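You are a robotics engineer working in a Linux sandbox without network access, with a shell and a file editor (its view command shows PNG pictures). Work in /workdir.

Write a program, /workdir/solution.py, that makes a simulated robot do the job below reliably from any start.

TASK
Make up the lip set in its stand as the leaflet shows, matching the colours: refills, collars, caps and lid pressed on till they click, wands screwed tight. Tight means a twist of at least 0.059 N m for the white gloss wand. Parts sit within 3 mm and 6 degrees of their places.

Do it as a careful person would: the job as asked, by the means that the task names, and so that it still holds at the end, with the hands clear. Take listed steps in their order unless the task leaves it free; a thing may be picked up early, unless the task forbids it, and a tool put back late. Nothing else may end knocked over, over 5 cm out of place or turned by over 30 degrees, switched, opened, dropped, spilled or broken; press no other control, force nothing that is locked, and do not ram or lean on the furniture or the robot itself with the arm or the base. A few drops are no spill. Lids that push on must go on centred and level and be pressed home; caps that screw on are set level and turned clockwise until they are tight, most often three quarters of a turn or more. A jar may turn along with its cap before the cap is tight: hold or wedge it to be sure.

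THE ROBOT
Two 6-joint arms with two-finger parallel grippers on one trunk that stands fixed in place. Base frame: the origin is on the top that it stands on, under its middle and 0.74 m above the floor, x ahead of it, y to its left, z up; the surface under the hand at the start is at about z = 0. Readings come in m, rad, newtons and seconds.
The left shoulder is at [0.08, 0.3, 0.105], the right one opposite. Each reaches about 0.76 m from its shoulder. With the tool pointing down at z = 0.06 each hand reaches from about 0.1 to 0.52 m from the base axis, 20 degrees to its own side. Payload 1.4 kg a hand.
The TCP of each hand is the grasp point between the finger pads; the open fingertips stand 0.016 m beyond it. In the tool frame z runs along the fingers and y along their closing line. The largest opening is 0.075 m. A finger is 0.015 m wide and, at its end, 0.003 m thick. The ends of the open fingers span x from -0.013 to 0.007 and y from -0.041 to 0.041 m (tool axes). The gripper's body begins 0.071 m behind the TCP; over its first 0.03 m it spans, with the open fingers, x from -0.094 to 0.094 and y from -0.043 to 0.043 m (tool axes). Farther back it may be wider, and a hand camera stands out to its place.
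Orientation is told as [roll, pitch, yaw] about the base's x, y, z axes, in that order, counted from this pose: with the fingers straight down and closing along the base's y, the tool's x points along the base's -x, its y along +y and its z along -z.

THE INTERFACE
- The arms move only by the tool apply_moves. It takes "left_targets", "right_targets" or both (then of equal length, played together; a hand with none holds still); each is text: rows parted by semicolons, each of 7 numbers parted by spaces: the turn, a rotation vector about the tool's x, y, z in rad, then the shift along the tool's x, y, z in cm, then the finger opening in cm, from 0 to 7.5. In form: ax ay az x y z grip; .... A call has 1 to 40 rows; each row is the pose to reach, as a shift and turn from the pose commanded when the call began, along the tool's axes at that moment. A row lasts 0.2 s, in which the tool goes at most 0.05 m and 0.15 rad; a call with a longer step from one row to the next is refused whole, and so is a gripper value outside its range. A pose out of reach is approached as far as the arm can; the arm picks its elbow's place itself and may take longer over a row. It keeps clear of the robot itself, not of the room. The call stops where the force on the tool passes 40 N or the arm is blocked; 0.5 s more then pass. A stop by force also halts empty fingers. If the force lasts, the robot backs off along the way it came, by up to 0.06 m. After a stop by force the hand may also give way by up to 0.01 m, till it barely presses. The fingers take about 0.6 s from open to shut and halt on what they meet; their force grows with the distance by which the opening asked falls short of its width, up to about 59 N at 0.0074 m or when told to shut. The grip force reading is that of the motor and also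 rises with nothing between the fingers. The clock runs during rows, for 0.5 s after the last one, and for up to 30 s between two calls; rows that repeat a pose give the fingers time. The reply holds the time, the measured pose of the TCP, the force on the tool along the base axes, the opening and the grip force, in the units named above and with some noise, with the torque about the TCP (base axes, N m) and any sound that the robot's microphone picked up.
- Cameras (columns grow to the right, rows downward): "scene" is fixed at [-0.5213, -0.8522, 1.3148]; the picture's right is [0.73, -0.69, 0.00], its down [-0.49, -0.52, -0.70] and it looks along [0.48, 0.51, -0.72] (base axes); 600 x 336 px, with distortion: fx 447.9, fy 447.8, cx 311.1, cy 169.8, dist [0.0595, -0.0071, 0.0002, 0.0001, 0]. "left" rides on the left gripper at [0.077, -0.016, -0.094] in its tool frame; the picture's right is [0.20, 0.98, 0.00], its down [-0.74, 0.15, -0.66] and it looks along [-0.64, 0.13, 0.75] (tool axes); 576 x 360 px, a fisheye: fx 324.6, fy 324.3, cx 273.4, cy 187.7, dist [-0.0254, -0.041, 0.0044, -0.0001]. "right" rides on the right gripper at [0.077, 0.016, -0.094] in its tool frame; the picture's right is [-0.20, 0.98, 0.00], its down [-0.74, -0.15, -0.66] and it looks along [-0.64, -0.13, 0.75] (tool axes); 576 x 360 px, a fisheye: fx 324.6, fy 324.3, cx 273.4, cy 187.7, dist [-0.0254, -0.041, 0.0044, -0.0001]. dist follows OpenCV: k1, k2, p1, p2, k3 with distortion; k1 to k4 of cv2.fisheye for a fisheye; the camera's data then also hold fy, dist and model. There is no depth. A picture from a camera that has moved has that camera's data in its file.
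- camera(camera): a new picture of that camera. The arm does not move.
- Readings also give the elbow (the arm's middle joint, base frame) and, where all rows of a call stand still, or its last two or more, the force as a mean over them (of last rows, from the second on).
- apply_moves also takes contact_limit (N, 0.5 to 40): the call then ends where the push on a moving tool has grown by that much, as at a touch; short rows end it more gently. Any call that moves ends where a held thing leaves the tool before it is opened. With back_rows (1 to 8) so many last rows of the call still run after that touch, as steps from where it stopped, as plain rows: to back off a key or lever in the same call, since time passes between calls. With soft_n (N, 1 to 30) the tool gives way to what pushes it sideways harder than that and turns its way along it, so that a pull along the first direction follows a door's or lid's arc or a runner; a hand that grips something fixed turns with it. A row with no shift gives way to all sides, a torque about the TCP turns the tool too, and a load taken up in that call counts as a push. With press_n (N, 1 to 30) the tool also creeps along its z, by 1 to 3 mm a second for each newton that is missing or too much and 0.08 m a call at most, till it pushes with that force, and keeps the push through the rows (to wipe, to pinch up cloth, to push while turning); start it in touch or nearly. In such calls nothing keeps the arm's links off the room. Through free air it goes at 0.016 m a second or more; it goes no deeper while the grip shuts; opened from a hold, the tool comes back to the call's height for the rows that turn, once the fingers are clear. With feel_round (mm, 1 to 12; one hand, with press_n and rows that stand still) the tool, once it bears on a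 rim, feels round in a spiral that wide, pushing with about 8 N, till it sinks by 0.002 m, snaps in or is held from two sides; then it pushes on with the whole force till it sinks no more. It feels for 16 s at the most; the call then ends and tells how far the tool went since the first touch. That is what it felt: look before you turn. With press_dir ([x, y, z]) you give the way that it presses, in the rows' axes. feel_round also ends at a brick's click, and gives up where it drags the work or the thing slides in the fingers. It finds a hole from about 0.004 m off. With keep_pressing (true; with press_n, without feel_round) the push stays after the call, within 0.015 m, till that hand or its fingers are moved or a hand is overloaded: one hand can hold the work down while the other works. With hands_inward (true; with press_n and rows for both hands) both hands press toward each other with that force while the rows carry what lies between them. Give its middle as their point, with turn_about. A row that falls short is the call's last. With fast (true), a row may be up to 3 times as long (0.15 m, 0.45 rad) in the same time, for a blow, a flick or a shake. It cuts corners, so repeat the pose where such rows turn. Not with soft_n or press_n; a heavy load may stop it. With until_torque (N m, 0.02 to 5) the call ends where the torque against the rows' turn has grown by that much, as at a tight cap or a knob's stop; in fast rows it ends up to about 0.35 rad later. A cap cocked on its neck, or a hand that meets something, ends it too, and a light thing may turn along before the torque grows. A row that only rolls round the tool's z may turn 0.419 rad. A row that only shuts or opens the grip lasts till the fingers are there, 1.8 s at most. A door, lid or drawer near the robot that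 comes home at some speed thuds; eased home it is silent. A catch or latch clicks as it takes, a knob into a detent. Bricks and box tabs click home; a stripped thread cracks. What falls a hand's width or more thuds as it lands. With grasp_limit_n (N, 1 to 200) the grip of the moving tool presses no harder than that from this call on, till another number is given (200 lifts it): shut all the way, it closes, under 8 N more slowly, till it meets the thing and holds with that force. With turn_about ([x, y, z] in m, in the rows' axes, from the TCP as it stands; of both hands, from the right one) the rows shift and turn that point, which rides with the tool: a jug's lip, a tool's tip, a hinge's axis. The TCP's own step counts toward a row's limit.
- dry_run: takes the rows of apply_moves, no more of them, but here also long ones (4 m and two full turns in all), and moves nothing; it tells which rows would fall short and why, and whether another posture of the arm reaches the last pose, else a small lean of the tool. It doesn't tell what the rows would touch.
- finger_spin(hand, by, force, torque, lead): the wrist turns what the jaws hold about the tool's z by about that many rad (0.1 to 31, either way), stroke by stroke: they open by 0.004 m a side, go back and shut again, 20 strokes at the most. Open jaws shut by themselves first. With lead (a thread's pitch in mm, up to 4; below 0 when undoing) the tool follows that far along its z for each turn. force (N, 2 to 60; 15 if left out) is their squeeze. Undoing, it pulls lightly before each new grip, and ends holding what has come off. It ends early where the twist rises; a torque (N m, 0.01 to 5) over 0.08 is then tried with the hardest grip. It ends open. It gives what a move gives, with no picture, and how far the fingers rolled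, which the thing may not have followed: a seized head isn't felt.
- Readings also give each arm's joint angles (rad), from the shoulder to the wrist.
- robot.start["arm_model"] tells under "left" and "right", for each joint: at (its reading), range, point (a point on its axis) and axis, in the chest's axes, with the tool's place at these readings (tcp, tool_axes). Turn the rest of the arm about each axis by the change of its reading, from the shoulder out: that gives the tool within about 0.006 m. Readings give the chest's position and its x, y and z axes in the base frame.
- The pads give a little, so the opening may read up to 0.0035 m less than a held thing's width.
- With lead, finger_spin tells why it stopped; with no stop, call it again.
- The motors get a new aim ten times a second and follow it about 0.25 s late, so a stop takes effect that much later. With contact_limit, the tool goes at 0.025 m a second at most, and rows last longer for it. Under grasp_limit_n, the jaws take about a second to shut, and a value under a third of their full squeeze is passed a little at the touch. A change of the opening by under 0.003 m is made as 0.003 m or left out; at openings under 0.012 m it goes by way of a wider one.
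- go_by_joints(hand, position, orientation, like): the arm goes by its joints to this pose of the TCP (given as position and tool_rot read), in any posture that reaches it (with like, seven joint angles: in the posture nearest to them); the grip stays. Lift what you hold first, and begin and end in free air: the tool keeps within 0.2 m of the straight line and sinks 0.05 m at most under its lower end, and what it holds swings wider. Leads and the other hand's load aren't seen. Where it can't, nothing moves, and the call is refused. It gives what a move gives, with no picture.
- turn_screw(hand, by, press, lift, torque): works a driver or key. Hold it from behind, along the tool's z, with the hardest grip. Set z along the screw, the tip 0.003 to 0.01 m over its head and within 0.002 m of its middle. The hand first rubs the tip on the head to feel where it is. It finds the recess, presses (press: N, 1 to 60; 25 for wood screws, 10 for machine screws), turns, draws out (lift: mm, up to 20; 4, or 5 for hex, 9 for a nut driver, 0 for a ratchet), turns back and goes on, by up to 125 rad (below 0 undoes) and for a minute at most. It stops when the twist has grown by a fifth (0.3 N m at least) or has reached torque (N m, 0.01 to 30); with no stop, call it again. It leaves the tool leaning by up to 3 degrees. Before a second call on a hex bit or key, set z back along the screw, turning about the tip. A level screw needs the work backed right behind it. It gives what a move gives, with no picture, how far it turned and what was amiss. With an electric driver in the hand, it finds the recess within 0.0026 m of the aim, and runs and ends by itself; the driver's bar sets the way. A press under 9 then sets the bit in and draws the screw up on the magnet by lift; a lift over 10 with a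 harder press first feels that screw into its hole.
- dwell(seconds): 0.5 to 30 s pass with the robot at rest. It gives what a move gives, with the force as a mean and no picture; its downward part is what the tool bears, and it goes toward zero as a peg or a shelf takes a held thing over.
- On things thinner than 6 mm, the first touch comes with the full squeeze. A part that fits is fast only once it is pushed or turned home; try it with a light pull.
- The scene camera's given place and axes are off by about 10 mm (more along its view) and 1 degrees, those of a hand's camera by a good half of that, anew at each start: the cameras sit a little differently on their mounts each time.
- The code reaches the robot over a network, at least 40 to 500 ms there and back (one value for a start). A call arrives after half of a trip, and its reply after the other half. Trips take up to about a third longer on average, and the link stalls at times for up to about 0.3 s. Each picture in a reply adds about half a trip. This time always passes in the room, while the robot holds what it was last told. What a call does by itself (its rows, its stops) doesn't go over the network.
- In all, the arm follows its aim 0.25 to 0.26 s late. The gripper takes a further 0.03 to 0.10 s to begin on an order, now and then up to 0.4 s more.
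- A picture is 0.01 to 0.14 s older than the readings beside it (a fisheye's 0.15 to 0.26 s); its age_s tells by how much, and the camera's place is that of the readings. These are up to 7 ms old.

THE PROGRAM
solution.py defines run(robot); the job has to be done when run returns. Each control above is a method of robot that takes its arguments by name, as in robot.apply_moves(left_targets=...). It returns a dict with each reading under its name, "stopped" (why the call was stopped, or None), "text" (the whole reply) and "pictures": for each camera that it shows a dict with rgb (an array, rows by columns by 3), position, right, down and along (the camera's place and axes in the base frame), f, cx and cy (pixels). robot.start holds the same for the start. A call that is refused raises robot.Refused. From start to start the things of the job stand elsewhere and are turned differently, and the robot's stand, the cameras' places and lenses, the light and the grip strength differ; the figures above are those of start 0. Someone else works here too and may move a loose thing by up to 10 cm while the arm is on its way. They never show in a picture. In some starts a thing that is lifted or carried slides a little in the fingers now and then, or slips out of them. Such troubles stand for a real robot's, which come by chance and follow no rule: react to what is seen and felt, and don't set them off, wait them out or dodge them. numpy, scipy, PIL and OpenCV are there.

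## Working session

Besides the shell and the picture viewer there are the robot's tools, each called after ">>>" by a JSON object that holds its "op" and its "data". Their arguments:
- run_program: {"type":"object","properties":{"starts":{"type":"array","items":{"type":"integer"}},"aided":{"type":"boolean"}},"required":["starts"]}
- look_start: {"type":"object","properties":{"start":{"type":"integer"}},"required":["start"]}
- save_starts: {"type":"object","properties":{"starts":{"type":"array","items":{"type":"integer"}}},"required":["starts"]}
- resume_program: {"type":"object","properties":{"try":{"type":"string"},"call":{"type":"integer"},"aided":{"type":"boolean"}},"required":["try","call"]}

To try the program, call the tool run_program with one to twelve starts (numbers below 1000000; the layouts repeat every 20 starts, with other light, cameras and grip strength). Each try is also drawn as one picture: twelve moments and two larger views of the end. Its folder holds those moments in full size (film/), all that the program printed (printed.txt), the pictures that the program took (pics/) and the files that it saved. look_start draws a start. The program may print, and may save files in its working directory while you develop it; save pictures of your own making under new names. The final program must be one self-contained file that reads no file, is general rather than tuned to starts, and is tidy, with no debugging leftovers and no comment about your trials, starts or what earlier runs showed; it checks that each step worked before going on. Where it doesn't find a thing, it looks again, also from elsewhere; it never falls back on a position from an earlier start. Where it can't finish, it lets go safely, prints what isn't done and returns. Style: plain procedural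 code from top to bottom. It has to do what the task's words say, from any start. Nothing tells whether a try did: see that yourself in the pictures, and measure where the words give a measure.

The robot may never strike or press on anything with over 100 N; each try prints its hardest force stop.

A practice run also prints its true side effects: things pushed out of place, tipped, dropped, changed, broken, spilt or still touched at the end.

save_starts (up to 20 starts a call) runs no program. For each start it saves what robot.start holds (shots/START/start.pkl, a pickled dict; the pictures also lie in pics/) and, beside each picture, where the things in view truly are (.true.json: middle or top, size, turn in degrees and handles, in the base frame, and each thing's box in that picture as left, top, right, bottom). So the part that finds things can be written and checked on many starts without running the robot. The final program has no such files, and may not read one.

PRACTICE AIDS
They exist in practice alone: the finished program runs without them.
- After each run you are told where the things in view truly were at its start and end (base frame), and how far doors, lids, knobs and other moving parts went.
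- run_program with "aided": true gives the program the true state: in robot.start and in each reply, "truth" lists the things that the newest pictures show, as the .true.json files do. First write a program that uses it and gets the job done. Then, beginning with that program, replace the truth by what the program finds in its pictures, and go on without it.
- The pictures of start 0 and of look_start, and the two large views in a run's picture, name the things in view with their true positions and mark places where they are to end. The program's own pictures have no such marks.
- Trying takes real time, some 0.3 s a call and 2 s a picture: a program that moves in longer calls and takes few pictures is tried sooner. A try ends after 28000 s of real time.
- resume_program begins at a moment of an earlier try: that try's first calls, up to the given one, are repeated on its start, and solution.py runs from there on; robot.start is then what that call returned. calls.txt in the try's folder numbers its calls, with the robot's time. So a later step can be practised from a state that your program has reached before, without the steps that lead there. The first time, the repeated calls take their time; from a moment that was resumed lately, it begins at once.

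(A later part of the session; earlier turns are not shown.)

```bash
cd /workdir && cat src/a_base.py src/b_move.py
```

```text
"""Makes up the lip set in its stand, in the order of the leaflet.

The hand cameras find the parts. One Kalman filter holds the places of all things together with
the errors of both arms and cameras, and every picture corrects it by the things' edges.
Lengths are in m and angles in rad, except in the tables marked mm.
"""
from itertools import permutations, product
from types import SimpleNamespace as Bag

import cv2
import numpy as np
from numpy.linalg import inv, norm
from scipy.spatial import ConvexHull
from scipy.spatial.transform import Rotation

MM = 1e-3
DEG = np.pi / 180
UP = np.array([0, 0, 1.])

# ---------------------------------------------------------------- the things (mm)

# Each kind is a stack of pieces: form, two half widths (box) or two radii (round), foot, top, colour.
# The upper rims are rounded and are given at the height where they show.
PIECES = {
    'stand': [('box', 110, 55, 0, 30, 'white')],
    'tube': [('box', 8.9, 8.9, 0, 58, 'own'), ('round', 6, 6, 58, 77.5, 'white')],
    'collar': [('round', 9, 9, 0, 9.5, 'gold')],
    'wand': [('round', 1, 2.1, .6, 4, 'white'), ('round', 2.1, 1.3, 4, 10, 'white'),
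             ('round', 1.3, 1.3, 10, 44, 'white'), ('round', 9, 9, 44, 77.4, 'white')],
    'case': [('box', 10.9, 10.9, 0, 30, 'own'), ('round', 8.7, 8.7, 30, 41.2, 'gold')],
    'refill': [('round', 6.2, 6.2, 0, 28, 'grey'), ('round', 5.3, 5.3, 28, 37, 'own'),
               ('round', 5.3, 4.7, 37, 43, 'own'), ('round', 4.7, 2.7, 43, 47.5, 'own')],
    'cap': [('round', 11.45, 11.45, 0, 52.5, 'gold')],
    'pot': [('box', 18.9, 18.9, 0, 22, 'own'), ('round', 16.3, 16.3, 22, 29.5, 'own')],
    'lid': [('round', 19.9, 19.9, 0, 13.5, 'gold')],
}
BORES = {'tube': 3.4, 'collar': 6.3, 'case': 6.4, 'pot': 15}
COLOURS = {'tube': ('orange', 'brown', 'teal'), 'case': ('red', 'pink', 'purple'),
           'refill': ('red', 'pink', 'purple'), 'pot': ('green',)}
# The stand's pockets by colour: middle and width; its colour marks: middle.
POCKETS = {'orange': (-82, 28, 19.2), 'brown': (-30, 28, 19.2), 'teal': (22, 28, 19.2),
           'red': (-82, -28, 23.2), 'pink': (-30, -28, 23.2), 'purple': (22, -28, 23.2),
           'green': (80, 0, 39.2)}
MARKS = list(product((-82, -30, 22), (12.5, -45.5)))
TRAY = 5 * MM
SQUARE = ('tube', 'case', 'pot')
# Where a part is gripped: the fingertips' height over its foot, and its width there.
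GRIPS = {'tube': (42, 18), 'collar': (2.2, 18), 'wand': (60, 18), 'case': (21, 22), 'refill': (18, 12.6),
         'cap': (34, 23), 'pot': (13, 38), 'lid': (3.5, 40)}
# How a part goes onto its holder, in the leaflet's order: the height of the holder's mouth, the way from there to
# the seat, the room that its foot needs over the mouth, how far back from the middle and with what lean (rad) it is
# set down, the hardest push (N), whether it goes round the mouth or into it, and whether it clicks home.
FITS = {kind: Bag(holder=holder, mouth=mouth * MM, depth=depth * MM, over=over * MM, back=back * MM,
                  lean=lean, push=push, ring=ring, clicks=clicks)
        for kind, holder, mouth, depth, over, back, lean, push, ring, clicks in (
            ('tube', 'stand', 30, 24, 18, 2.7, .12, 3, False, False),
            ('collar', 'tube', 78, 20, 18, 1.5, .15, 36, True, True),
            ('wand', 'tube', 78, 54, 12, 0, 0, 3, False, False),
            ('case', 'stand', 30, 16, 18, 2.7, .11, 3, False, False),
            ('refill', 'case', 42, 12, 18, 1.5, .15, 27, False, True),
            ('cap', 'case', 42, 12, 48, 1.5, .08, 21, True, True),
            ('pot', 'stand', 30, 10, 18, 2.5, .07, 3, False, False),
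            ('lid', 'pot', 30, 8, 18, 1.5, .08, 24, True, True))}
# The length of a wand's thread, and the twist (N m) that counts as tight.
THREAD, TIGHT = 5 * MM, .059

# ---------------------------------------------------------------- the robot

DOWN = np.diag([-1., 1., -1.])
AXES = (2, 1, 1, 1, 0, 2)
LINKS = np.array([[.02, 0, 0], [0, 0, .264], [.245, 0, .06], [0, 0, -.074], [0, 0, 0], [-.044, 0, -.1663]])
LOWEST = np.array([-2.58, -1.53, -1.15, -3.106, -1.535, -2.059])
HIGHEST = np.array([2.58, 2.05, 1.483, -.035, 1.535, 2.059])
STIFFNESS = np.array([80., 80., 80., 10., 10., 10.])
# How far the aim has to lead a joint against its friction, going down and going up.
LEAD = np.array([[-.006, -.024, -.018, -.016, -.015, -.018], [.007, .018, .013, .015, .015, .018]])
PLAY = np.array([3.7, 1.5, 1.5, 2.2, 2.2, 1.2]) * 1e-3
# The filter's entries for one arm.
FOOT, MOUNT, JOINTS, DRIFT = slice(0, 6), slice(6, 12), slice(12, 36), slice(30, 36)
DRIFT_SPREAD = .007
PAD = np.array([-.003, 0, .011])
ARM_SPREAD = np.r_[.008, .008, .002, [.003] * 3, [.007] * 3, [.006] * 3,
                   [.015] * 3, [.04] * 3, [.012] * 6, PLAY * .5, [DRIFT_SPREAD] * 6]

world = Bag()


class Setback(Exception):
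    """A step did not work."""


# ---------------------------------------------------------------- geometry

def about(axis, angle):
    rot, i, j = np.eye(3), (axis + 1) % 3, (axis + 2) % 3
    rot[i, i] = rot[j, j] = np.cos(angle)
    rot[j, i], rot[i, j] = np.sin(angle), -np.sin(angle)
    return rot


def pose(at=(0, 0, 0), rot=np.eye(3)):
    out = np.eye(4)
    out[:3, :3], out[:3, 3] = rot, at
    return out


def upright(at, yaw):
    return pose(at, about(2, yaw))


def raised(frame, height):
    return pose((0, 0, height)) @ frame


def twist(six):
    return pose(six[3:], Rotation.from_rotvec(six[:3]).as_matrix())


def untwist(frame):
    return np.r_[Rotation.from_matrix(frame[:3, :3]).as_rotvec(), frame[:3, 3]]


def skew(v):
    return np.array([[0, -v[2], v[1]], [v[2], 0, -v[0]], [-v[1], v[0], 0]])


def adjoint(frame):
    out = np.zeros((6, 6))
    out[:3, :3] = out[3:, 3:] = frame[:3, :3]
    out[3:, :3] = skew(frame[:3, 3]) @ frame[:3, :3]
    return out


def mapped(frame, points):
    return np.asarray(points) @ frame[:3, :3].T + frame[:3, 3]


def yaw_of(frame):
    return np.arctan2(-frame[0, 1], frame[1, 1])


def wrapped(angle, period=2 * np.pi):
    return (angle + period / 2) % period - period / 2


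def hull(points):
    return np.unique(np.round(ConvexHull(points).equations, 7), axis=0)


def hides(planes, eye, points, margin):
    """Which points a convex solid, grown by margin, hides from the eye."""
    along = (points - eye) @ planes[:, :3].T
    cut = (margin - planes[:, :3] @ eye - planes[:, 3]) / np.where(along == 0, 1e-12, along)
    enter = np.where(along < 0, cut, -np.inf).max(1)
    leave = np.where(along >= 0, cut, np.inf).min(1)
    return (enter < leave) & (enter < 1) & (leave > 0)


# ---------------------------------------------------------------- kinematics

def chain(arm, q):
    """The tool's pose and the joints' screw axes."""
    rot, at, screws = np.eye(3), arm.shoulder, []
    for axis, link, angle in zip(AXES, LINKS, q):
        screws.append(np.r_[rot[:, axis], skew(at) @ rot[:, axis]])
        rot = rot @ about(axis, angle)
        at = at + rot @ link
    return pose(at, rot @ DOWN), np.array(screws).T


def solve_joints(arm, tool):
    rot = tool[:3, :3] @ DOWN
    wrist = tool[:3, 3] - rot @ LINKS[5] - arm.shoulder
    swing = np.arctan2(wrist[1], wrist[0])
    rest = about(2, -swing) @ rot
    pitch = np.arctan2(rest[0, 2], rest[2, 2])
    out = np.hypot(wrist[0], wrist[1]) - LINKS[0, 0] - LINKS[3, 2] * np.sin(pitch)
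    up = wrist[2] - LINKS[3, 2] * np.cos(pitch)
    upper, fore, span = LINKS[1, 2], norm(LINKS[2]), np.hypot(out, up)
    bend = np.arccos(np.clip((upper ** 2 + span ** 2 - fore ** 2) / (2 * upper * span), -1, 1))
    shoulder = np.pi / 2 - np.arctan2(up, out) - bend
    slope = np.arctan2(up - upper * np.cos(shoulder), out - upper * np.sin(shoulder))
    elbow = np.arctan2(LINKS[2, 2], LINKS[2, 0]) - slope - shoulder
    return np.array([swing, shoulder, elbow, pitch - shoulder - elbow,
                     -np.arcsin(rest[1, 2]), np.arctan2(rest[1, 0], rest[1, 1])])


def joint_room(q):
    """How far the joints are from their ends, and the elbow from a stretch at which the arm steers badly."""
    return min((q - LOWEST).min(), (HIGHEST - q).min(), q[2] + .9)


def body_room(arm, tool):
    """How far the hand and its camera keep from the arm's own foot."""
    camera, tcp = (tool @ arm.mount)[:3, 3] - arm.shoulder, tool[:3, 3] - arm.shoulder
    return min(norm(np.r_[camera[:2], max(0, camera[2])]) - .097, norm(tcp[:2]) - .135)


def joint_errors(arm, q):
    """Maps the filter's offsets, gains, plays and drifts to the errors of the joints."""
    return np.hstack([np.eye(6), np.diag(q - [0, .3, 0, -.5, 0, 0]), -np.diag(arm.side_of_play), np.eye(6)])


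def footing(arm):
    return pose(arm.shoulder) @ twist(world.x[arm.slots][FOOT]) @ pose(-arm.shoulder)


def true_joints(arm, q):
    return q + joint_errors(arm, q) @ world.x[arm.slots][JOINTS]


def tool_of(arm):
    """Where the tool truly is."""
    return footing(arm) @ chain(arm, true_joints(arm, arm.q))[0]


def joints_for(arm, tool):
    """The joint readings at which the tool is truly at this pose."""
    q = solve_joints(arm, inv(footing(arm)) @ tool)
    return 2 * q - true_joints(arm, q)


def levers(arm, point):
    """How a point that rides with the tool moves with each joint."""
    screws = chain(arm, true_joints(arm, arm.q))[1]
    return screws[3:] - skew(point) @ screws[:3]


def mount_of(arm):
    return arm.mount @ twist(world.x[arm.slots][MOUNT])


def camera_of(arm):
    return tool_of(arm) @ mount_of(arm)


# ---------------------------------------------------------------- the filter's state

def new_slots(spread):
    count = len(world.x)
    world.x = np.r_[world.x, np.zeros(len(spread))]
    world.cov = np.pad(world.cov, (0, len(spread)))
    world.cov[count:, count:] = np.diag(np.square(spread))
    return slice(count, len(world.x))


def new_arm(name, side):
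    mount = twist(np.array({'left': [-.5993, -.4882, 1.3037, .077, -.016, -.094],
                            'right': [-.5148, -.6328, 1.6899, .077, .016, -.094]}[name]))
    arm = Bag(kind='arm', name=name, side=side, shoulder=np.array([.06, .3 * side, .105]), mount=mount,
              slots=new_slots(ARM_SPREAD), lead=LEAD.copy(), side_of_play=np.zeros(6),
              q=None, opening=.075, held=None, tilt=0., regrip=False)
    world.x[arm.slots][24:30] = PLAY
    return arm


def top_of(kind):
    return PIECES[kind][-1][4] * MM


def label(thing):
    return f'{thing.colour} {thing.kind}'


def place_of(thing):
    if thing is None:
        return np.eye(4)
    if thing.kind == 'arm':
        return tool_of(thing)
    return place_of(thing.parent) @ local_of(thing)


def local_of(thing):
    return thing.local @ twist(world.x[thing.slots])


def attach(thing, parent, local, spread, pivot=None):
    """Lets a thing ride on a parent (None is the table), forgetting what was known of its place."""
    thing.parent, thing.local = parent, local
    world.x[thing.slots] = 0
    world.cov[thing.slots] = 0
    world.cov[:, thing.slots] = 0
    loosen(thing, spread, pivot)


def loosen(thing, spread, pivot=None):
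    """Adds doubt to a thing's place: turns about and shifts along the axes of pivot (in its parent's frame)."""
    to_own = np.eye(6) if pivot is None else adjoint(inv(local_of(thing)) @ pivot)
    world.cov[thing.slots, thing.slots] += to_own @ np.diag(np.square(spread)) @ to_own.T


def rides_on(thing, other):
    while thing is not None and thing is not other:
        thing = getattr(thing, 'parent', None)
    return thing is other


def motion_of(thing):
    """How a thing or tool moves in the room (as a twist) with each of the filter's entries."""
    if thing is None:
        return np.zeros((6, len(world.x)))
    if thing.kind == 'arm':
        out = motion_of(None)
        out[:, thing.slots][:, FOOT] = adjoint(pose(thing.shoulder))
        out[:, thing.slots][:, JOINTS] = chain(thing, true_joints(thing, thing.q))[1] @ joint_errors(thing, thing.q)
        return out
    out = motion_of(thing.parent)
    out[:, thing.slots] += adjoint(place_of(thing))
    return out


def motion_in_view(arm, things):
    """How each thing moves before the arm's camera with each of the filter's entries."""
    camera = camera_of(arm)
    own = motion_of(arm)
    own[:, arm.slots][:, MOUNT] += adjoint(camera)
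    return [adjoint(inv(camera)) @ (motion_of(thing) - own) for thing in things]


# ---------------------------------------------------------------- moving

def unsettle(arm, spread):
    world.cov[arm.slots, arm.slots][DRIFT, DRIFT] += np.diag(np.square(spread * np.ones(6)))


def read(reply):
    """Takes in the readings of both arms. What is known of an arm's errors fades as it moves."""
    world.reply = reply
    for arm in world.arms:
        roll, pitch, yaw = reply[f'{arm.name}_tool_rot']
        arm.reading = pose(reply[f'{arm.name}_position'], about(2, yaw) @ about(1, pitch) @ about(0, roll) @ DOWN)
        q = solve_joints(arm, arm.reading)
        moved = np.zeros(6) if arm.q is None else q - arm.q
        arm.q, arm.gap = q, reply[f'{arm.name}_finger_gap']
        keep = np.exp(-norm(moved) / 2)
        fade = np.ones(len(world.x))
        fade[arm.slots][DRIFT] = keep
        world.x *= fade
        world.cov *= np.outer(fade, fade)
        unsettle(arm, np.hypot(DRIFT_SPREAD * np.sqrt(1 - keep ** 2) * (norm(moved) > .01),
                               np.minimum(.3 * abs(moved), .0012)))
    return reply


def cut_adrift(arm):
    """Notes that the commanded pose is not known, and takes the read one for it."""
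    arm.commanded, arm.aim, arm.adrift = arm.reading, arm.q.copy(), True


def send(arm, aims, **options):
    """Plays joint aims as rows, adding rows where a step would be too long."""
    rows = [arm.aim]
    for aim in np.clip(aims, LOWEST + .002, HIGHEST - .002):
        step = untwist(inv(chain(arm, rows[-1])[0]) @ chain(arm, aim)[0])
        count = int(max(norm(step[:3]) / .13, norm(step[3:]) / .04, abs(aim - rows[-1]).max() / .2)) + 1
        rows += list(np.linspace(rows[-1], aim, count + 1)[1:])
    for first in range(1, len(rows), 40):
        batch = rows[first:first + 40]
        steps = [untwist(inv(arm.commanded) @ chain(arm, q)[0]) for q in batch]
        text = ';'.join(' '.join(f'{v:.5f}' for v in (*step[:3], *100 * step[3:], 100 * arm.opening)) for step in steps)
        reply = read(world.robot.apply_moves(**{f'{arm.name}_targets': text}, **options))
        world.clicked |= 'snap' in reply['text']
        arm.commanded, arm.aim = chain(arm, batch[-1])[0], batch[-1]
        if 'out of reach' in reply['text']:
            reply['stopped'] = 'out of reach'
        if reply['stopped']:
            cut_adrift(arm)
            unsettle(arm, .003)
            break
    return reply


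def resting_aim(arm, q=None):
    """The aim that pulls no joint either way."""
    return (arm.q if q is None else q) + arm.lead.mean(0)


def follow(arm, path, least=.002):
    """Goes through joint readings, each aim leading by the joint's friction; shorter moves are left out."""
    if abs(np.clip(path[-1], LOWEST, HIGHEST) - path[-1]).max() > .03:
        raise Setback(f'the {arm.name} arm cannot reach there')
    aims, last, way = [], arm.q.copy(), np.zeros(6)
    for q in path:
        moving = abs(q - last) > least
        way = np.where(moving, np.sign(q - last), way)
        last = np.where(moving, q, last)
        aims.append(last + np.choose(way.astype(int) + 1, [arm.lead[0], arm.lead.mean(0), arm.lead[1]]))
    reply = send(arm, aims + aims[-1:] * 2 + [resting_aim(arm, last)])
    arm.side_of_play = np.where(way != 0, way, arm.side_of_play)
    if reply['stopped']:
        raise Setback(f'the {arm.name} arm was stopped: {reply["stopped"]}')
    for j in np.flatnonzero(way):
        row = int(way[j] > 0)
        learnt = arm.lead[row, j] + .4 * np.clip(last[j] - arm.q[j], -.008, .008)
        arm.lead[row, j] = np.clip(learnt, LEAD[row, j] - .015, LEAD[row, j] + .015)


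def line(start, end, step=.02):
    """Poses along a straight line."""
    turn = Rotation.from_matrix(end[:3, :3] @ start[:3, :3].T).as_rotvec()
    shift = end[:3, 3] - start[:3, 3]
    count = int(max(norm(shift) / step, norm(turn) / .12)) + 1
    return [pose(start[:3, 3] + shift * k, Rotation.from_rotvec(turn * k).as_matrix() @ start[:3, :3])
            for k in np.arange(1, count + 1) / count]


def glide(arm, tool, step=.02):
    follow(arm, [joints_for(arm, each) for each in line(tool_of(arm), tool, step)])


def reach(arm, tool, within=1.2 * MM, step=.02):
    """Glides to a pose and corrects until the tool is there."""
    for _ in range(4):
        miss = untwist(inv(tool_of(arm)) @ tool)
        if norm(miss[3:]) < within and norm(miss[:3]) < within * 10:
            break
        glide(arm, tool, step)


def set_fingers(arm, opening, **options):
    arm.opening = opening
    return send(arm, [arm.aim] * 2, **options)


def hand_pose(at, yaw, tilt):
    """The tool at a point, its fingers leaning by tilt away from its camera."""
    return pose(at, about(2, yaw) @ about(1, -tilt) @ DOWN)


def bearing(arm, at):
    return np.arctan2(at[1] - arm.shoulder[1], at[0] - arm.shoulder[0])


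def tilt_of(tool):
    return np.arctan2(-tool[2, 0], -tool[2, 2])


def reachable_pose(arm, at, yaw, tilt):
    """The hand's pose, its fingers leaning outward from the shoulder as far as the joints need."""
    swing, options = bearing(arm, at), []
    for lean in np.arange(0, 50, 2) * DEG:
        tool = pose(at, about(2, swing) @ about(1, -lean) @ hand_pose(at, yaw - swing, tilt)[:3, :3])
        options.append((joint_room(joints_for(arm, tool)), tool))
        if options[-1][0] > .05:
            break
    return max(options, key=lambda option: option[0])[1]


def cruise(arm):
    """The height at which the hand and what it holds pass over everything."""
    return .155 + (max(0, GRIPS[arm.held.kind][0] * MM - .012) if arm.held else 0)


def travel(arm, goal):
    """Goes up, across and down to the goal."""
    start, height = tool_of(arm), cruise(arm)
    ends = []
    for tool in (start, goal):
        out = tool[:3, 3] - arm.shoulder
        ends.append(np.array([bearing(arm, tool[:3, 3]), np.hypot(out[0], out[1]), tool[2, 3],
                              wrapped(yaw_of(tool) - bearing(arm, tool[:3, 3])), tilt_of(tool)]))
    tops = [np.where(np.arange(5) == 2, np.maximum(end, height), end) for end in ends]
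    path = []
    for a, b, step in ((ends[0], tops[0], .025), (tops[0], tops[1], .035), (tops[1], ends[1], .025)):
        count = int(max(norm((b - a)[:3] * [a[1], 1, 1]) / step, abs(b - a)[3:].max() / .12) + .9)
        for swing, out, z, yaw, tilt in np.linspace(a, b, count + 1)[1:]:
            at = np.r_[arm.shoulder[:2] + out * np.array([np.cos(swing), np.sin(swing)]), z]
            path.append(joints_for(arm, reachable_pose(arm, at, swing + yaw, tilt)))
        path += path[-1:]
    follow(arm, path[:-2] + [joints_for(arm, goal)])


def lookout(arm, out, inward, askew):
    """A pose over the table: so far out from the shoulder, swung and then turned inward by so many degrees."""
    swing = -arm.side * inward * DEG
    at = np.r_[arm.shoulder[:2] + out * np.array([np.cos(swing), np.sin(swing)]), cruise(arm) + .015]
    return reachable_pose(arm, at, swing - arm.side * askew * DEG, 0)


def park(arm):
    place = raised(lookout(arm, .22, -35, 0), .02)
    if norm((tool_of(arm) - place)[:3, 3]) > .03:
        travel(arm, reachable_pose(arm, place[:3, 3], yaw_of(place), 0))


def other_arm(arm):
    return world.arms[arm is world.arms[0]]


def take_command(arm):
    """Lifts the hand by its joints, after which the commanded pose is known."""
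    tool = reachable_pose(arm, arm.reading[:3, 3] + [0, 0, .02], yaw_of(arm.reading), 0)
    roll_pitch_yaw = Rotation.from_matrix(tool[:3, :3] @ DOWN).as_euler('xyz')
    read(world.robot.go_by_joints(hand=arm.name, position=tool[:3, 3].tolist(), orientation=roll_pitch_yaw.tolist()))
    arm.commanded, arm.aim, arm.adrift = tool, solve_joints(arm, tool), False
```

```bash
cd /workdir && cat src/c_see.py src/d_plan.py
```

```text
# ---------------------------------------------------------------- shapes as the camera sees them

def dots(a, b, spacing):
    """Points along a straight edge, with its direction."""
    a, b = np.array(a, float), np.array(b, float)
    count = max(2, round(norm(b - a) / spacing))
    share = .5 + .92 * ((np.arange(count)[:, None] + .5) / count - .5)
    return np.hstack([(a + (b - a) * share) * MM, np.tile((b - a) / norm(b - a), (count, 1))])


def corners(x, y, half_x, half_y, z):
    return [(x + i * half_x, y + j * half_y, z) for i, j in ((-1, -1), (1, -1), (1, 1), (-1, 1))]


def outline(points, spacing):
    return np.vstack([dots(a, b, spacing) for a, b in zip(points, points[1:] + points[:1])])


def ring(radius, z):
    angle = np.linspace(0, 2 * np.pi, int(12 + 1.5 * radius), endpoint=False)
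    cos, sin = np.cos(angle), np.sin(angle)
    return np.c_[radius * cos * MM, radius * sin * MM, np.full_like(cos, z * MM), -sin, cos, 0 * cos]


def fixed_edges(kind):
    edges, pieces = [], PIECES[kind]
    for i, (form, a, b, foot, top, _) in enumerate(pieces):
        if form == 'box':
            spacing = 6 if kind == 'stand' else 3.5
            low, high = corners(0, 0, a, b, foot), corners(0, 0, a, b, top)
            edges.append(outline(high, spacing))
            if kind != 'stand':
                edges += [outline(low, spacing)] + [dots(p, q, 4) for p, q in zip(low, high)]
        else:
            if i == 0 or pieces[i - 1][2] != a:
                edges.append(ring(a, foot))
            has_rim = pieces[i + 1][1] < b if i + 1 < len(pieces) else kind != 'refill'
            if has_rim:
                edges.append(ring(b, top))
    if kind in BORES:
        edges.append(ring(BORES[kind], pieces[-1][4]))
    if kind == 'stand':
        edges += [outline(corners(x, y, 9, 3, 30), 4) for x, y in MARKS]
    return np.vstack(edges)


def solids(kind):
    out = []
    for form, a, b, foot, top, _ in PIECES[kind]:
        if form == 'box':
            out.append(hull(np.array(corners(0, 0, a, b, foot) + corners(0, 0, a, b, top)) * MM))
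        else:
            angle = np.arange(20) * np.pi / 10
            out.append(hull([np.array([r * np.cos(t), r * np.sin(t), z]) * MM
                             for t in angle for r, z in ((a, foot), (b, top))]))
    return out


EDGES = {kind: fixed_edges(kind) for kind in PIECES}
SOLIDS = {kind: solids(kind) for kind in PIECES}
RIMS = {colour: outline(corners(x, y, width / 2, width / 2, 30), 3.5) for colour, (x, y, width) in POCKETS.items()}

# A finger's outline (mm): x, distance from its pad's plane, z. First the one on the camera's side.
FINGERS = np.array([[[3.6, .1, 16.2], [5.4, 2.3, 14.7], [5.3, 7.2, -12.6], [5.2, 24.6, -54.3],
                     [5.4, 24.5, -60.7], [-10.4, -.1, 14], [-54.1, 1, -46.6]],
                    [[4, .3, 15.8], [5.6, 2.4, 14.8], [5.7, 7.1, -12.4], [5.8, 22.5, -49.5],
                     [4.4, 23.9, -60.7], [-8.3, .3, 15.3], [-54.5, .6, -46.2]]])
FINGER_SOLIDS = [
    [[4, 0, 16.2], [5.5, 2.4, 15], [-9.4, 0, 15], [-9.4, 1.5, 14], [5.5, 0, -12.6], [5.5, 7.2, -12.6],
     [-29.5, 0, -12.6]],
    [[5.5, 0, -12.6], [5.5, 7.2, -12.6], [-29.5, 0, -12.6], [5.5, 24.6, -54], [5.5, 0, -75], [5.5, 24.6, -75],
     [-54.5, 0, -46.5], [-75, 0, -75], [-75, 20, -75]],
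    [[-58, 0, -43], [-96, 0, -54], [-96, 24, -54], [-96, 0, -75], [-96, 24, -75], [-58, 0, -75]]]


def on_finger(points, sign, gap):
    return np.array(points, float) * [1, sign, 1] + [0, sign * gap / MM / 2, 0]


def finger_edges(arm):
    edges = []
    for finger, sign in zip(FINGERS, (-arm.side, arm.side)):
        p = on_finger(finger, sign, arm.gap)
        for a, b, spacing in ((1, 2, 3), (2, 3, 3), (3, 4, 3), (5, 6, 5), (0, 5, 4)):
            edges.append(dots(p[a], p[b], spacing))
    return np.vstack(edges)


def block(xs, ys, zs):
    return hull(np.array(list(product(xs, ys, zs))) * MM)


def gripper_solids(gap):
    fingers = [hull(on_finger(piece, sign, gap) * MM) for piece in FINGER_SOLIDS for sign in (-1, 1)]
    return fingers + [block((-96, 7), (-45, 45), (-64, -200))]


def edges_of(kind, eye):
    """Edge points and directions in a thing's own frame, with the outlines of round pieces as seen from eye."""
    edges, toward, away = [EDGES[kind]], np.arctan2(eye[1], eye[0]), np.hypot(eye[0], eye[1]) / MM
    for form, a, b, foot, top, _ in PIECES[kind]:
        if form == 'round':
            aside = np.arccos(np.clip((a + (b - a) / (top - foot) * (eye[2] / MM - foot)) / max(away, 1e-6), -1, 1))
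            for t in (toward + aside, toward - aside):
                cos, sin = np.cos(t), np.sin(t)
                edges.append(dots((a * cos, a * sin, foot), (b * cos, b * sin, top), 2.5))
    if kind == 'stand':
        filled = [t.colour for t in world.things if t.parent is not None and t.parent.kind == 'stand']
        edges += [rim for colour, rim in RIMS.items() if colour not in filled]
    return np.vstack(edges)


# ---------------------------------------------------------------- pictures

def take_picture(arm, shot=None):
    shot = shot or world.robot.camera(camera=arm.name)['pictures'][arm.name]
    rgb = cv2.GaussianBlur(shot['rgb'].astype(np.float32), (0, 0), .6)
    smooth = cv2.GaussianBlur(np.sqrt(rgb + 10), (0, 0), .8)
    du, dv = (cv2.Sobel(smooth, cv2.CV_32F, *order, ksize=3) for order in ((1, 0), (0, 1)))
    uu, uv, vv = (cv2.transform(a * b, np.ones((1, 3))) for a, b in ((du, du), (du, dv), (dv, dv)))
    scale = max(.5, 3 * float(np.sqrt(np.median((uu + vv)[::4, ::4]))))
    across = [np.sqrt(np.maximum(uu * np.float32(np.cos(t) ** 2) + uv * np.float32(np.sin(2 * t))
                                 + vv * np.float32(np.sin(t) ** 2), 0)) for t in np.arange(8) * np.pi / 8]
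    sharp = [np.maximum(across[k] - across[k - 4], 0) for k in range(8)]
    sharp = [m / (m + 2 * scale) for m in sharp]
    wide = [cv2.GaussianBlur(m, (0, 0), 2) for m in sharp]
    grain = float(np.median(norm(rgb[::3, 2::3] - rgb[::3, :-2:3], axis=2)))
    return Bag(arm=arm, rgb=rgb, sharp=np.array(sharp), wide=np.array(wide), grain=max(grain, 1.5),
               focal=np.array([shot['f'], shot['fy']]), centre=np.array([shot['cx'], shot['cy']]),
               dist=np.array(shot['dist']), size=np.array(rgb.shape[1::-1]))


def project(pic, points):
    off = np.maximum(np.hypot(points[..., 0], points[..., 1]), 1e-12)
    angle = np.minimum(np.arctan2(off, points[..., 2]), 1.3)
    bent = angle * (1 + angle ** 2 * np.polyval(pic.dist[::-1], angle ** 2))
    return points[..., :2] * (bent / off)[..., None] * pic.focal + pic.centre


def in_picture(pic, pixels, border=5):
    return (((pixels > border) & (pixels < pic.size - 1 - border)).all(-1)
            & (norm(pixels - pic.centre, axis=-1) < .94 * pic.focal[0]))


def sample(image, pixels):
    flat = pixels.astype(np.float32).reshape(len(pixels), -1, 2)
    out = cv2.remap(image, flat, None, cv2.INTER_LINEAR, borderMode=cv2.BORDER_REPLICATE)
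    return out.reshape(pixels.shape[:-1] + image.shape[2:])


def screens(arm):
    """All that may hide something from the arm's camera: owner, frame (from the camera's), solids, bounding ball."""
    return [(None, mount_of(arm), gripper_solids(arm.gap), None)] + screens_of(world.things, camera_of(arm))


def screens_of(things, camera):
    out = []
    for thing in things:
        frame, top = inv(place_of(thing)) @ camera, top_of(thing.kind)
        radius = np.hypot(top / 2, 1.42 * max(piece[1] for piece in PIECES[thing.kind]) * MM) + 2 * MM
        out.append((thing, frame, SOLIDS[thing.kind], (mapped(inv(frame), (0, 0, top / 2)), radius)))
    return out


def in_sight(points, owner, blockers):
    """Which of a thing's points (camera frame) nothing hides."""
    clear = np.ones(len(points), bool)
    rays = points / norm(points, axis=1, keepdims=True)
    for thing, frame, pieces, ball in blockers:
        near = clear if ball is None else clear & (ball[0] @ ball[0] - (rays @ ball[0]) ** 2 < ball[1] ** 2)
        if near.any():
            margin = -.25 * MM if thing is owner else .8 * MM
            own = mapped(frame, points[near])
            clear[near] = ~np.any([hides(planes, frame[:3, 3], own, margin) for planes in pieces], axis=0)
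    return clear


def seen_edges(pic, thing, blockers):
    """The edges of a thing that should show in the picture, in its own frame."""
    if thing.kind == 'arm':
        return finger_edges(thing)
    frame = inv(camera_of(pic.arm)) @ place_of(thing)
    edges = edges_of(thing.kind, inv(frame)[:3, 3])
    edges = edges[edges[:, 2] >= thing.sunk_to - 1e-6]
    edges = edges[in_picture(pic, project(pic, mapped(frame, edges[:, :3])))]
    return edges[in_sight(mapped(frame, edges[:, :3]), thing, blockers)]


def drawn(pic, thing, edges):
    """Pixels and normals of edge points, and how the pixels move with the thing's twist before the camera."""
    frame = inv(camera_of(pic.arm)) @ place_of(thing)
    points = mapped(frame, edges[:, :3])
    pixels = project(pic, points)
    shift = np.stack([project(pic, points + step) - pixels for step in np.eye(3) * 1e-6], 2) / 1e-6
    along = np.einsum('nij,nj->ni', shift, edges[:, 3:] @ frame[:3, :3].T)
    normals = along[:, ::-1] * [1, -1] / np.maximum(norm(along, axis=1, keepdims=True), 1e-9)
    return pixels, normals, np.concatenate([np.cross(points[:, None], shift), shift], 2)


def find_edges(pic, pixels, normals, reach_px):
    """How far along its normal each point's edge lies, and a weight for its contrast."""
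    steps = np.arange(-reach_px - 1.5, reach_px + 1.6, .5)
    centres = pixels[:, None] + normals[:, None] * steps[:, None]
    aside = normals[:, None, ::-1] * [1, -1]
    profile = sum(sample(pic.rgb, centres + k * aside) for k in (-1.5, 0, 1.5)) / 3
    slope = norm(profile[:, 3:] - profile[:, :-3], axis=2)
    steps = (steps[3:] + steps[:-3]) / 2
    peak = (slope[:, 1:-1] >= slope[:, :-2]) & (slope[:, 1:-1] > slope[:, 2:])
    merit = peak * np.sqrt(slope[:, 1:-1]) * np.exp(-(steps[1:-1] / reach_px) ** 2)
    best, rows = merit.argmax(1) + 1, np.arange(len(pixels))
    before, top, after = (slope[rows, best + k] for k in (-1, 0, 1))
    offset = steps[best] + .25 * (before - after) / np.minimum(before - 2 * top + after, -1e-6)
    weight = np.clip((top - 1.2 * pic.grain) / (3 * pic.grain), 0, 1) * (merit.max(1) > 0) * in_picture(pic, pixels, 2)
    return np.where(weight > 0, offset, 0), weight


# ---------------------------------------------------------------- fitting the state to a picture

def edge_score(maps, pixels, normals):
    """Mean edge strength under sets of edge points (the last axis but one)."""
    facing = np.round(np.arctan2(normals[..., 1], normals[..., 0]) * 8 / np.pi).astype(int) % 8
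    u = np.clip(pixels[..., 0] + .5, 0, maps.shape[2] - 1).astype(np.int32)
    v = np.clip(pixels[..., 1] + .5, 0, maps.shape[1] - 1).astype(np.int32)
    return maps[facing, v, u].mean(-1)


def search(pic, group, root, rounds):
    """Tries out the ways in which the picture of a group is most in doubt, and moves the state to the best.

    root is a square root of the state's covariance; what is left of it is returned.
    """
    for _ in range(rounds):
        moves = motion_in_view(pic.arm, [thing for thing, _ in group])
        parts = [drawn(pic, thing, edges) for thing, edges in group]
        thin = slice(None, None, sum(len(edges) for _, edges in group) // 160 + 1)
        pixels, normals = (np.vstack([part[k] for part in parts])[thin] for k in (0, 1))
        flow = np.concatenate([part[2] @ (move @ root) for part, move in zip(parts, moves)])[thin]
        _, sizes, ways = np.linalg.svd(np.einsum('ni,nis->ns', normals, flow), full_matrices=False)
        sizes, ways = np.maximum(sizes[:3] / np.sqrt(len(pixels)), 1e-9), ways[:3]
        if sizes[0] < .6:
            break
        step = max(.9, np.prod(6.4 * np.maximum(sizes, .3)) ** (1 / 3) / 24)
        ticks = [np.arange(-int(3.2 * size / step), int(3.2 * size / step) + 1) * step / size for size in sizes]
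        tries = np.stack(np.meshgrid(*ticks), -1).reshape(-1, 3).astype(np.float32)
        shifts = (tries @ (flow @ ways.T).reshape(-1, 3).T.astype(np.float32)).reshape(len(tries), -1, 2)
        score = edge_score(pic.wide if sizes[0] > 2 else pic.sharp, pixels.astype(np.float32) + shifts, normals)
        best = tries[(score * (1 - .012 * (tries ** 2).sum(1))).argmax()]
        world.x = world.x + root @ (best @ ways)
        root = root - (root @ ways.T) * (1 - np.minimum(1, max(step, .25 * sizes[0]) * .55 / sizes)) @ ways
    return root


def square_root(cov):
    values, vectors = np.linalg.eigh(cov)
    kept = values > 1e-14
    return vectors[:, kept] * np.sqrt(values[kept])


def refine(pic, group, prior, root, reach_px):
    """One pass of the filter's update from the edges near the drawn ones. Returns the covariance after it."""
    moves = motion_in_view(pic.arm, [thing for thing, _ in group])
    found = []
    for (thing, edges), move in zip(group, moves):
        pixels, normals, flow = drawn(pic, thing, edges)
        outward = pixels - pixels.mean(0)
        bias = np.c_[.15 * normals, .35 * (normals * outward).sum(1) / norm(outward, axis=1).mean()]
        slopes = np.einsum('ni,nis->ns', normals, flow)
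        found.append((thing, slopes, move, bias, *find_edges(pic, pixels, normals, reach_px)))
    start = world.x
    for _ in range(3):
        grip, pull = np.eye(root.shape[1]), 0
        for thing, slopes, move, bias, offset, weight in found:
            left = offset - slopes @ (move @ (world.x - start))
            thing.support = np.mean((abs(left) < .9) * np.minimum(1, 2 * weight))
            trust = weight / (1 + (left / (.3 * reach_px)) ** 2) ** 2 / .4 ** 2
            # All edges of one thing share a small bias in place and size, which their number does not average out.
            both = np.c_[slopes, bias, offset + slopes @ (move @ (start - prior))]
            sums = both.T @ (both * trust[:, None])
            sums -= sums[:, 6:9] @ np.linalg.solve(sums[6:9, 6:9] + np.eye(3), sums[6:9])
            lever = move @ root
            grip = grip + lever.T @ sums[:6, :6] @ lever
            pull = pull + lever.T @ sums[:6, 9]
        world.x = prior + root @ np.linalg.solve(grip, pull)
    return root @ np.linalg.solve(grip, root.T)


def seek_load(pic, load, root):
    """Searches for the held thing, but leaves it where it was unless that fits worse: edges behind it may mislead."""
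    prior, trials = world.x, []
    rest = search(pic, [load], root, 2)
    for start in (prior, world.x):
        world.x = start
        for reach_px in (3, 2, 1.5):
            refine(pic, [load], prior, root, reach_px)
        trials.append((load[0].support, world.x))
    world.x = max(trials, key=lambda trial: trial[0])[1]
    return rest


def visible_group(pic, things):
    blockers = screens(pic.arm)
    group = [(thing, seen_edges(pic, thing, blockers)) for thing in things]
    return [(thing, edges) for thing, edges in group if len(edges) >= (60 if thing.kind == 'stand' else 14)]


def fit(pic, things):
    """Corrects the state by a picture, noting the things that showed and those that should have but did not.

    Returns the share of the standing things' edges that were found.
    """
    prior, root, pic.missing = world.x.copy(), square_root(world.cov), []
    group = visible_group(pic, things)
    standing = [each for each in group if not rides_on(each[0], pic.arm)]
    rest = search(pic, standing, root, 3) if standing else root
    for each in sorted(group, key=lambda each: -len(each[1])):
        rest = seek_load(pic, each, rest) if each[0] is pic.arm.held else search(pic, [each], rest, 2)
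    cov, group = world.cov, visible_group(pic, things)
    for reach_px in (3, 2, 2, 1.5):
        if not group:
            world.x, cov = prior, world.cov
            break
        cov = refine(pic, group, prior, root, reach_px)
        if reach_px == 2:
            pic.missing += [t for t, _ in group if t.kind != 'arm' and t.support < (.4 if t.kind == 'stand' else .25)]
            group = [each for each in group if not among(each[0], pic.missing)]
    world.cov, pic.shown = cov, [thing for thing, _ in group]
    if not standing:
        return 1.
    return np.average([t.support for t, _ in standing], weights=[len(edges) for _, edges in standing])


def among(thing, things):
    return any(thing is other for other in things)


def look(arm):
    """Takes a picture and fits the state to it, with more doubt about the arm or its load if they fit badly."""
    pic, trials = take_picture(arm), []
    for thing in world.things:
        if thing.parent is None:
            loosen(thing, [0, 0, .002, .00015, .00015, 0])
    things = [t for t in world.things if not any(rides_on(t, other) for other in world.arms if other is not arm)]
    x, cov, slid = world.x, world.cov, False
    for doubt in (0, .012, .03):
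        world.x, world.cov = x.copy(), cov.copy()
        unsettle(arm, doubt)
        if slid:
            loosen(arm.held, doubt * np.array([.3, 5, .3, .1, 0, .13]), pose(PAD))
        share = fit(pic, things)
        if arm.held:
            share, slid = min(share, arm.held.support + .1), slid or arm.held.support < .5
        trials.append((share - 8 * doubt, world.x, world.cov, pic.shown, pic.missing, [t.support for t in things]))
        if trials[-1][0] > .5:
            break
    _, world.x, world.cov, pic.shown, pic.missing, supports = max(trials, key=lambda trial: trial[0])
    pic.trials, pic.share = len(trials), max(trial[0] for trial in trials)  # dev
    for thing, support in zip(things, supports):
        thing.support = support
    return pic


def wake(robot):
    """Sets up the state and finds how the cameras sit on the hands from the fingers' outlines."""
    vars(world).update(robot=robot, x=np.zeros(0), cov=np.zeros((0, 0)), things=[], lost=[], back=np.inf,
                       clicked=False, dice=np.random.default_rng(0))
    world.arms = [new_arm('left', 1), new_arm('right', -1)]
    read(robot.start)
    for arm in world.arms:
        cut_adrift(arm)
        fit(take_picture(arm, robot.start['pictures'][arm.name]), [arm])


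# ---------------------------------------------------------------- planning a grip

TILTS = np.arange(4, 41, 4) * DEG
TOO_COSTLY = 40


def things_of(kind):
    return [thing for thing in world.things if thing.kind == kind]


def grip_of(kind, tilt):
    """The tool's pose in the frame of a part that it grips at this tilt."""
    height = GRIPS[kind][0] * MM + .007 * np.sin(tilt) + .005 * np.cos(tilt)
    return hand_pose((0, 0, height), 0, tilt) @ pose(-PAD)


def open_width(kind):
    return (GRIPS[kind][1] + 14) * MM


def square_to(frame, yaw, kind):
    """An upright frame at the same place, turned to the yaw or, for a square part, as near to it as its faces allow."""
    return upright(frame[:3, 3], yaw + wrapped(yaw_of(frame) - yaw, np.pi / 2) * (kind in SQUARE))


def mouth_on(holder, thing):
    """The mouth that takes the thing, in the holder's frame."""
    x, y, _ = POCKETS[thing.colour] if holder.kind == 'stand' else (0, 0, 0)
    return pose((x * MM, y * MM, FITS[thing.kind].mouth))


def low_side(arm, mouth, kind):
    """The side of a part that goes in first: toward the shoulder, for a square one the nearest corner."""
    angle = bearing(arm, mouth[:3, 3])
    if kind in SQUARE:
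        angle += wrapped(yaw_of(mouth) + np.pi / 4 - angle, np.pi / 2)
    return -np.array([np.cos(angle), np.sin(angle), 0])


def leaning(frame, low, angle):
    """A frame tipped about its origin so that its side toward low sinks."""
    return pose(frame[:3, 3], Rotation.from_rotvec(np.cross((0, 0, angle), low)).as_matrix() @ frame[:3, :3])


def surroundings(arm, thing, holder, around):
    """What a hand that works on a thing has to keep clear of: its own solids, the things near, and points on them."""
    camera = block((63, 103), np.array([-20, 20]) - 16 * arm.side, (-121, -81))
    hand = gripper_solids(open_width(thing.kind)) + gripper_solids(GRIPS[thing.kind][1] * MM)[:-1] + [camera]
    near = [t for t in world.things if t is not thing and t.kind != 'stand']
    near = [t for t in near if norm(place_of(t)[:2, 3] - around[:2]) < .2]
    if holder and holder.kind != 'stand':
        near = [t for t in near if not rides_on(t, holder)]
    points = [mapped(place_of(t), EDGES[t.kind][::2, :3]) for t in near] + [world.leaflet]
    return hand, near, np.vstack(points)


def pose_cost(arm, tools, target, hand, near, points):
    """How awkward it is to work on a target point through these poses of the tool, of which the first is the lowest."""
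    rooms = [joint_room(joints_for(arm, tool)) for tool in tools]
    camera = tools[1] @ arm.mount
    if min(rooms) < .04 or (tools[0] @ arm.mount)[2, 3] < .058 or body_room(arm, tools[0]) < .008:
        return np.inf
    own = np.vstack([mapped(inv(tool), points) for tool in tools[:2]])
    own = own[(own[:, 2] < .03) & (abs(own[:, 1]) < .07)]
    clear = min((own @ planes[:, :3].T + planes[:, 3]).max(1).min(initial=1) for planes in hand)
    spots = mapped(inv(camera), target + np.array(corners(0, 0, .006, .006, 0)))
    hidden = 1 - in_sight(spots, None, screens_of(near, camera)).mean()
    askew = wrapped(yaw_of(tools[0]) - bearing(arm, target))
    return (max(0, .009 - clear) / .003) ** 2 + 4 * hidden + .7 * askew ** 2 + 8 * max(0, .15 - min(rooms))


def best_yaws(arm, thing, frame, holder, tilts):
    """For each tilt the cost and the hand's best yaw to take a thing from a frame, or to fit it to a holder there."""
    kind, scene = thing.kind, surroundings(arm, thing, holder, frame[:3, 3])
    yaws = bearing(arm, frame[:3, 3]) + np.linspace(-1, 1, 11) * 100 * DEG
    places = {round(yaw_of(place), 3): place for place in (square_to(frame, yaw, kind) for yaw in yaws)}.values()
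    fit, target, out = FITS[kind], frame[:3, 3] + thing.sunk_to * (holder is None) * UP, []
    for tilt in tilts:
        options = []
        for place in places:
            if holder is None:
                stations = [place, place, raised(place, lift_of(thing))]
            else:
                landing = leaning(place, low_side(arm, place, kind), fit.lean)
                stations = [raised(place, -fit.depth), landing, raised(place, fit.over)]
            tools = [station @ grip_of(kind, tilt) for station in stations]
            options.append((pose_cost(arm, tools, target, *scene), yaw_of(place)))
        out.append(min(options))
    return np.array(out)


def lift_of(thing):
    """How far a thing has to rise to be free."""
    return thing.sunk_to + .008


def tilt_cost(tilt):
    return (tilt / (20 * DEG)) ** 3 + .3 * (tilt < 6 * DEG)


def best_move(arm, picks, puts):
    costs = picks[:, 0] + puts[:, 0] + tilt_cost(TILTS)
    best = costs.argmin()
    return Bag(arm=arm, cost=costs[best], tilt=TILTS[best], pick_yaw=picks[best, 1], put_yaw=puts[best, 1], spot=None)


def free_spots():
    """Places where a part can be set down: where parts stood on the trays, and on the table between the trays."""
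    parts = [t for t in world.things if t.kind != 'stand']
    spots = [np.r_[t.home[:2, 3], TRAY] for t in parts if t.kind not in ('wand', 'refill')]
    spots += [np.array([x, y, 0]) for x in np.arange(.18, .4, .04) for y in np.arange(-.16, .17, .04)
              if min(norm(t.home[:2, 3] - (x, y)) for t in parts) > .11]
    stand = inv(place_of(world.stand))
    return [spot for spot in spots if (abs(mapped(stand, spot)[:2]) > (.15, .095)).any()
            and all(norm(place_of(t)[:2, 3] - spot[:2]) > .05 for t in parts)]


def plan(thing, holder):
    """The best way to bring a thing to its holder; if that is awkward, the first leg by way of the other arm."""
    mouth = place_of(holder) @ mouth_on(holder, thing)
    picks = [best_yaws(arm, thing, place_of(thing), None, TILTS) for arm in world.arms]
    puts = [best_yaws(arm, thing, mouth, holder, TILTS) for arm in world.arms]
    best = min((best_move(*each) for each in zip(world.arms, picks, puts)), key=lambda move: move.cost)
    if best.cost > 5 and thing.kind != 'wand':
        first, second = (np.argmin([min(each[:, 0] + tilt_cost(TILTS)) for each in ends]) for ends in (picks, puts))
        arms = world.arms[first], world.arms[second]
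        for spot in sorted(free_spots(), key=lambda spot: sum(norm(spot - arm.shoulder) ** 4 for arm in arms))[:4]:
            there = [best_yaws(arm, thing, upright(spot, 0), None, TILTS) for arm in arms]
            move = best_move(arms[0], picks[first], there[0])
            move.cost += best_move(arms[1], there[1], puts[second]).cost + 2
            if move.cost < best.cost:
                best, best.spot = move, spot
    if best.cost > TOO_COSTLY:
        raise Setback(f'there is no room to handle the {label(thing)}')
    return best


def holder_for(kind, colour):
    return next(t for t in things_of(FITS[kind].holder) if t.kind == 'stand' or t.colour == colour)


def parts_on(parent, kind, colour):
    return [t for t in things_of(kind) if t.parent is parent and (kind not in COLOURS or t.colour == colour)]


def fitted(kind, colour):
    """The part of a kind that sits at the pocket of a colour, if there is one."""
    return next(iter(parts_on(holder_for(kind, colour), kind, colour)), None)


def part_for(kind, colour):
    """A loose part for a pocket. Like parts are taken from left to right, but one that twice did not click waits."""
    return min(parts_on(None, kind, colour), key=lambda t: (t.failures // 2, -t.home[1, 3]))
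```

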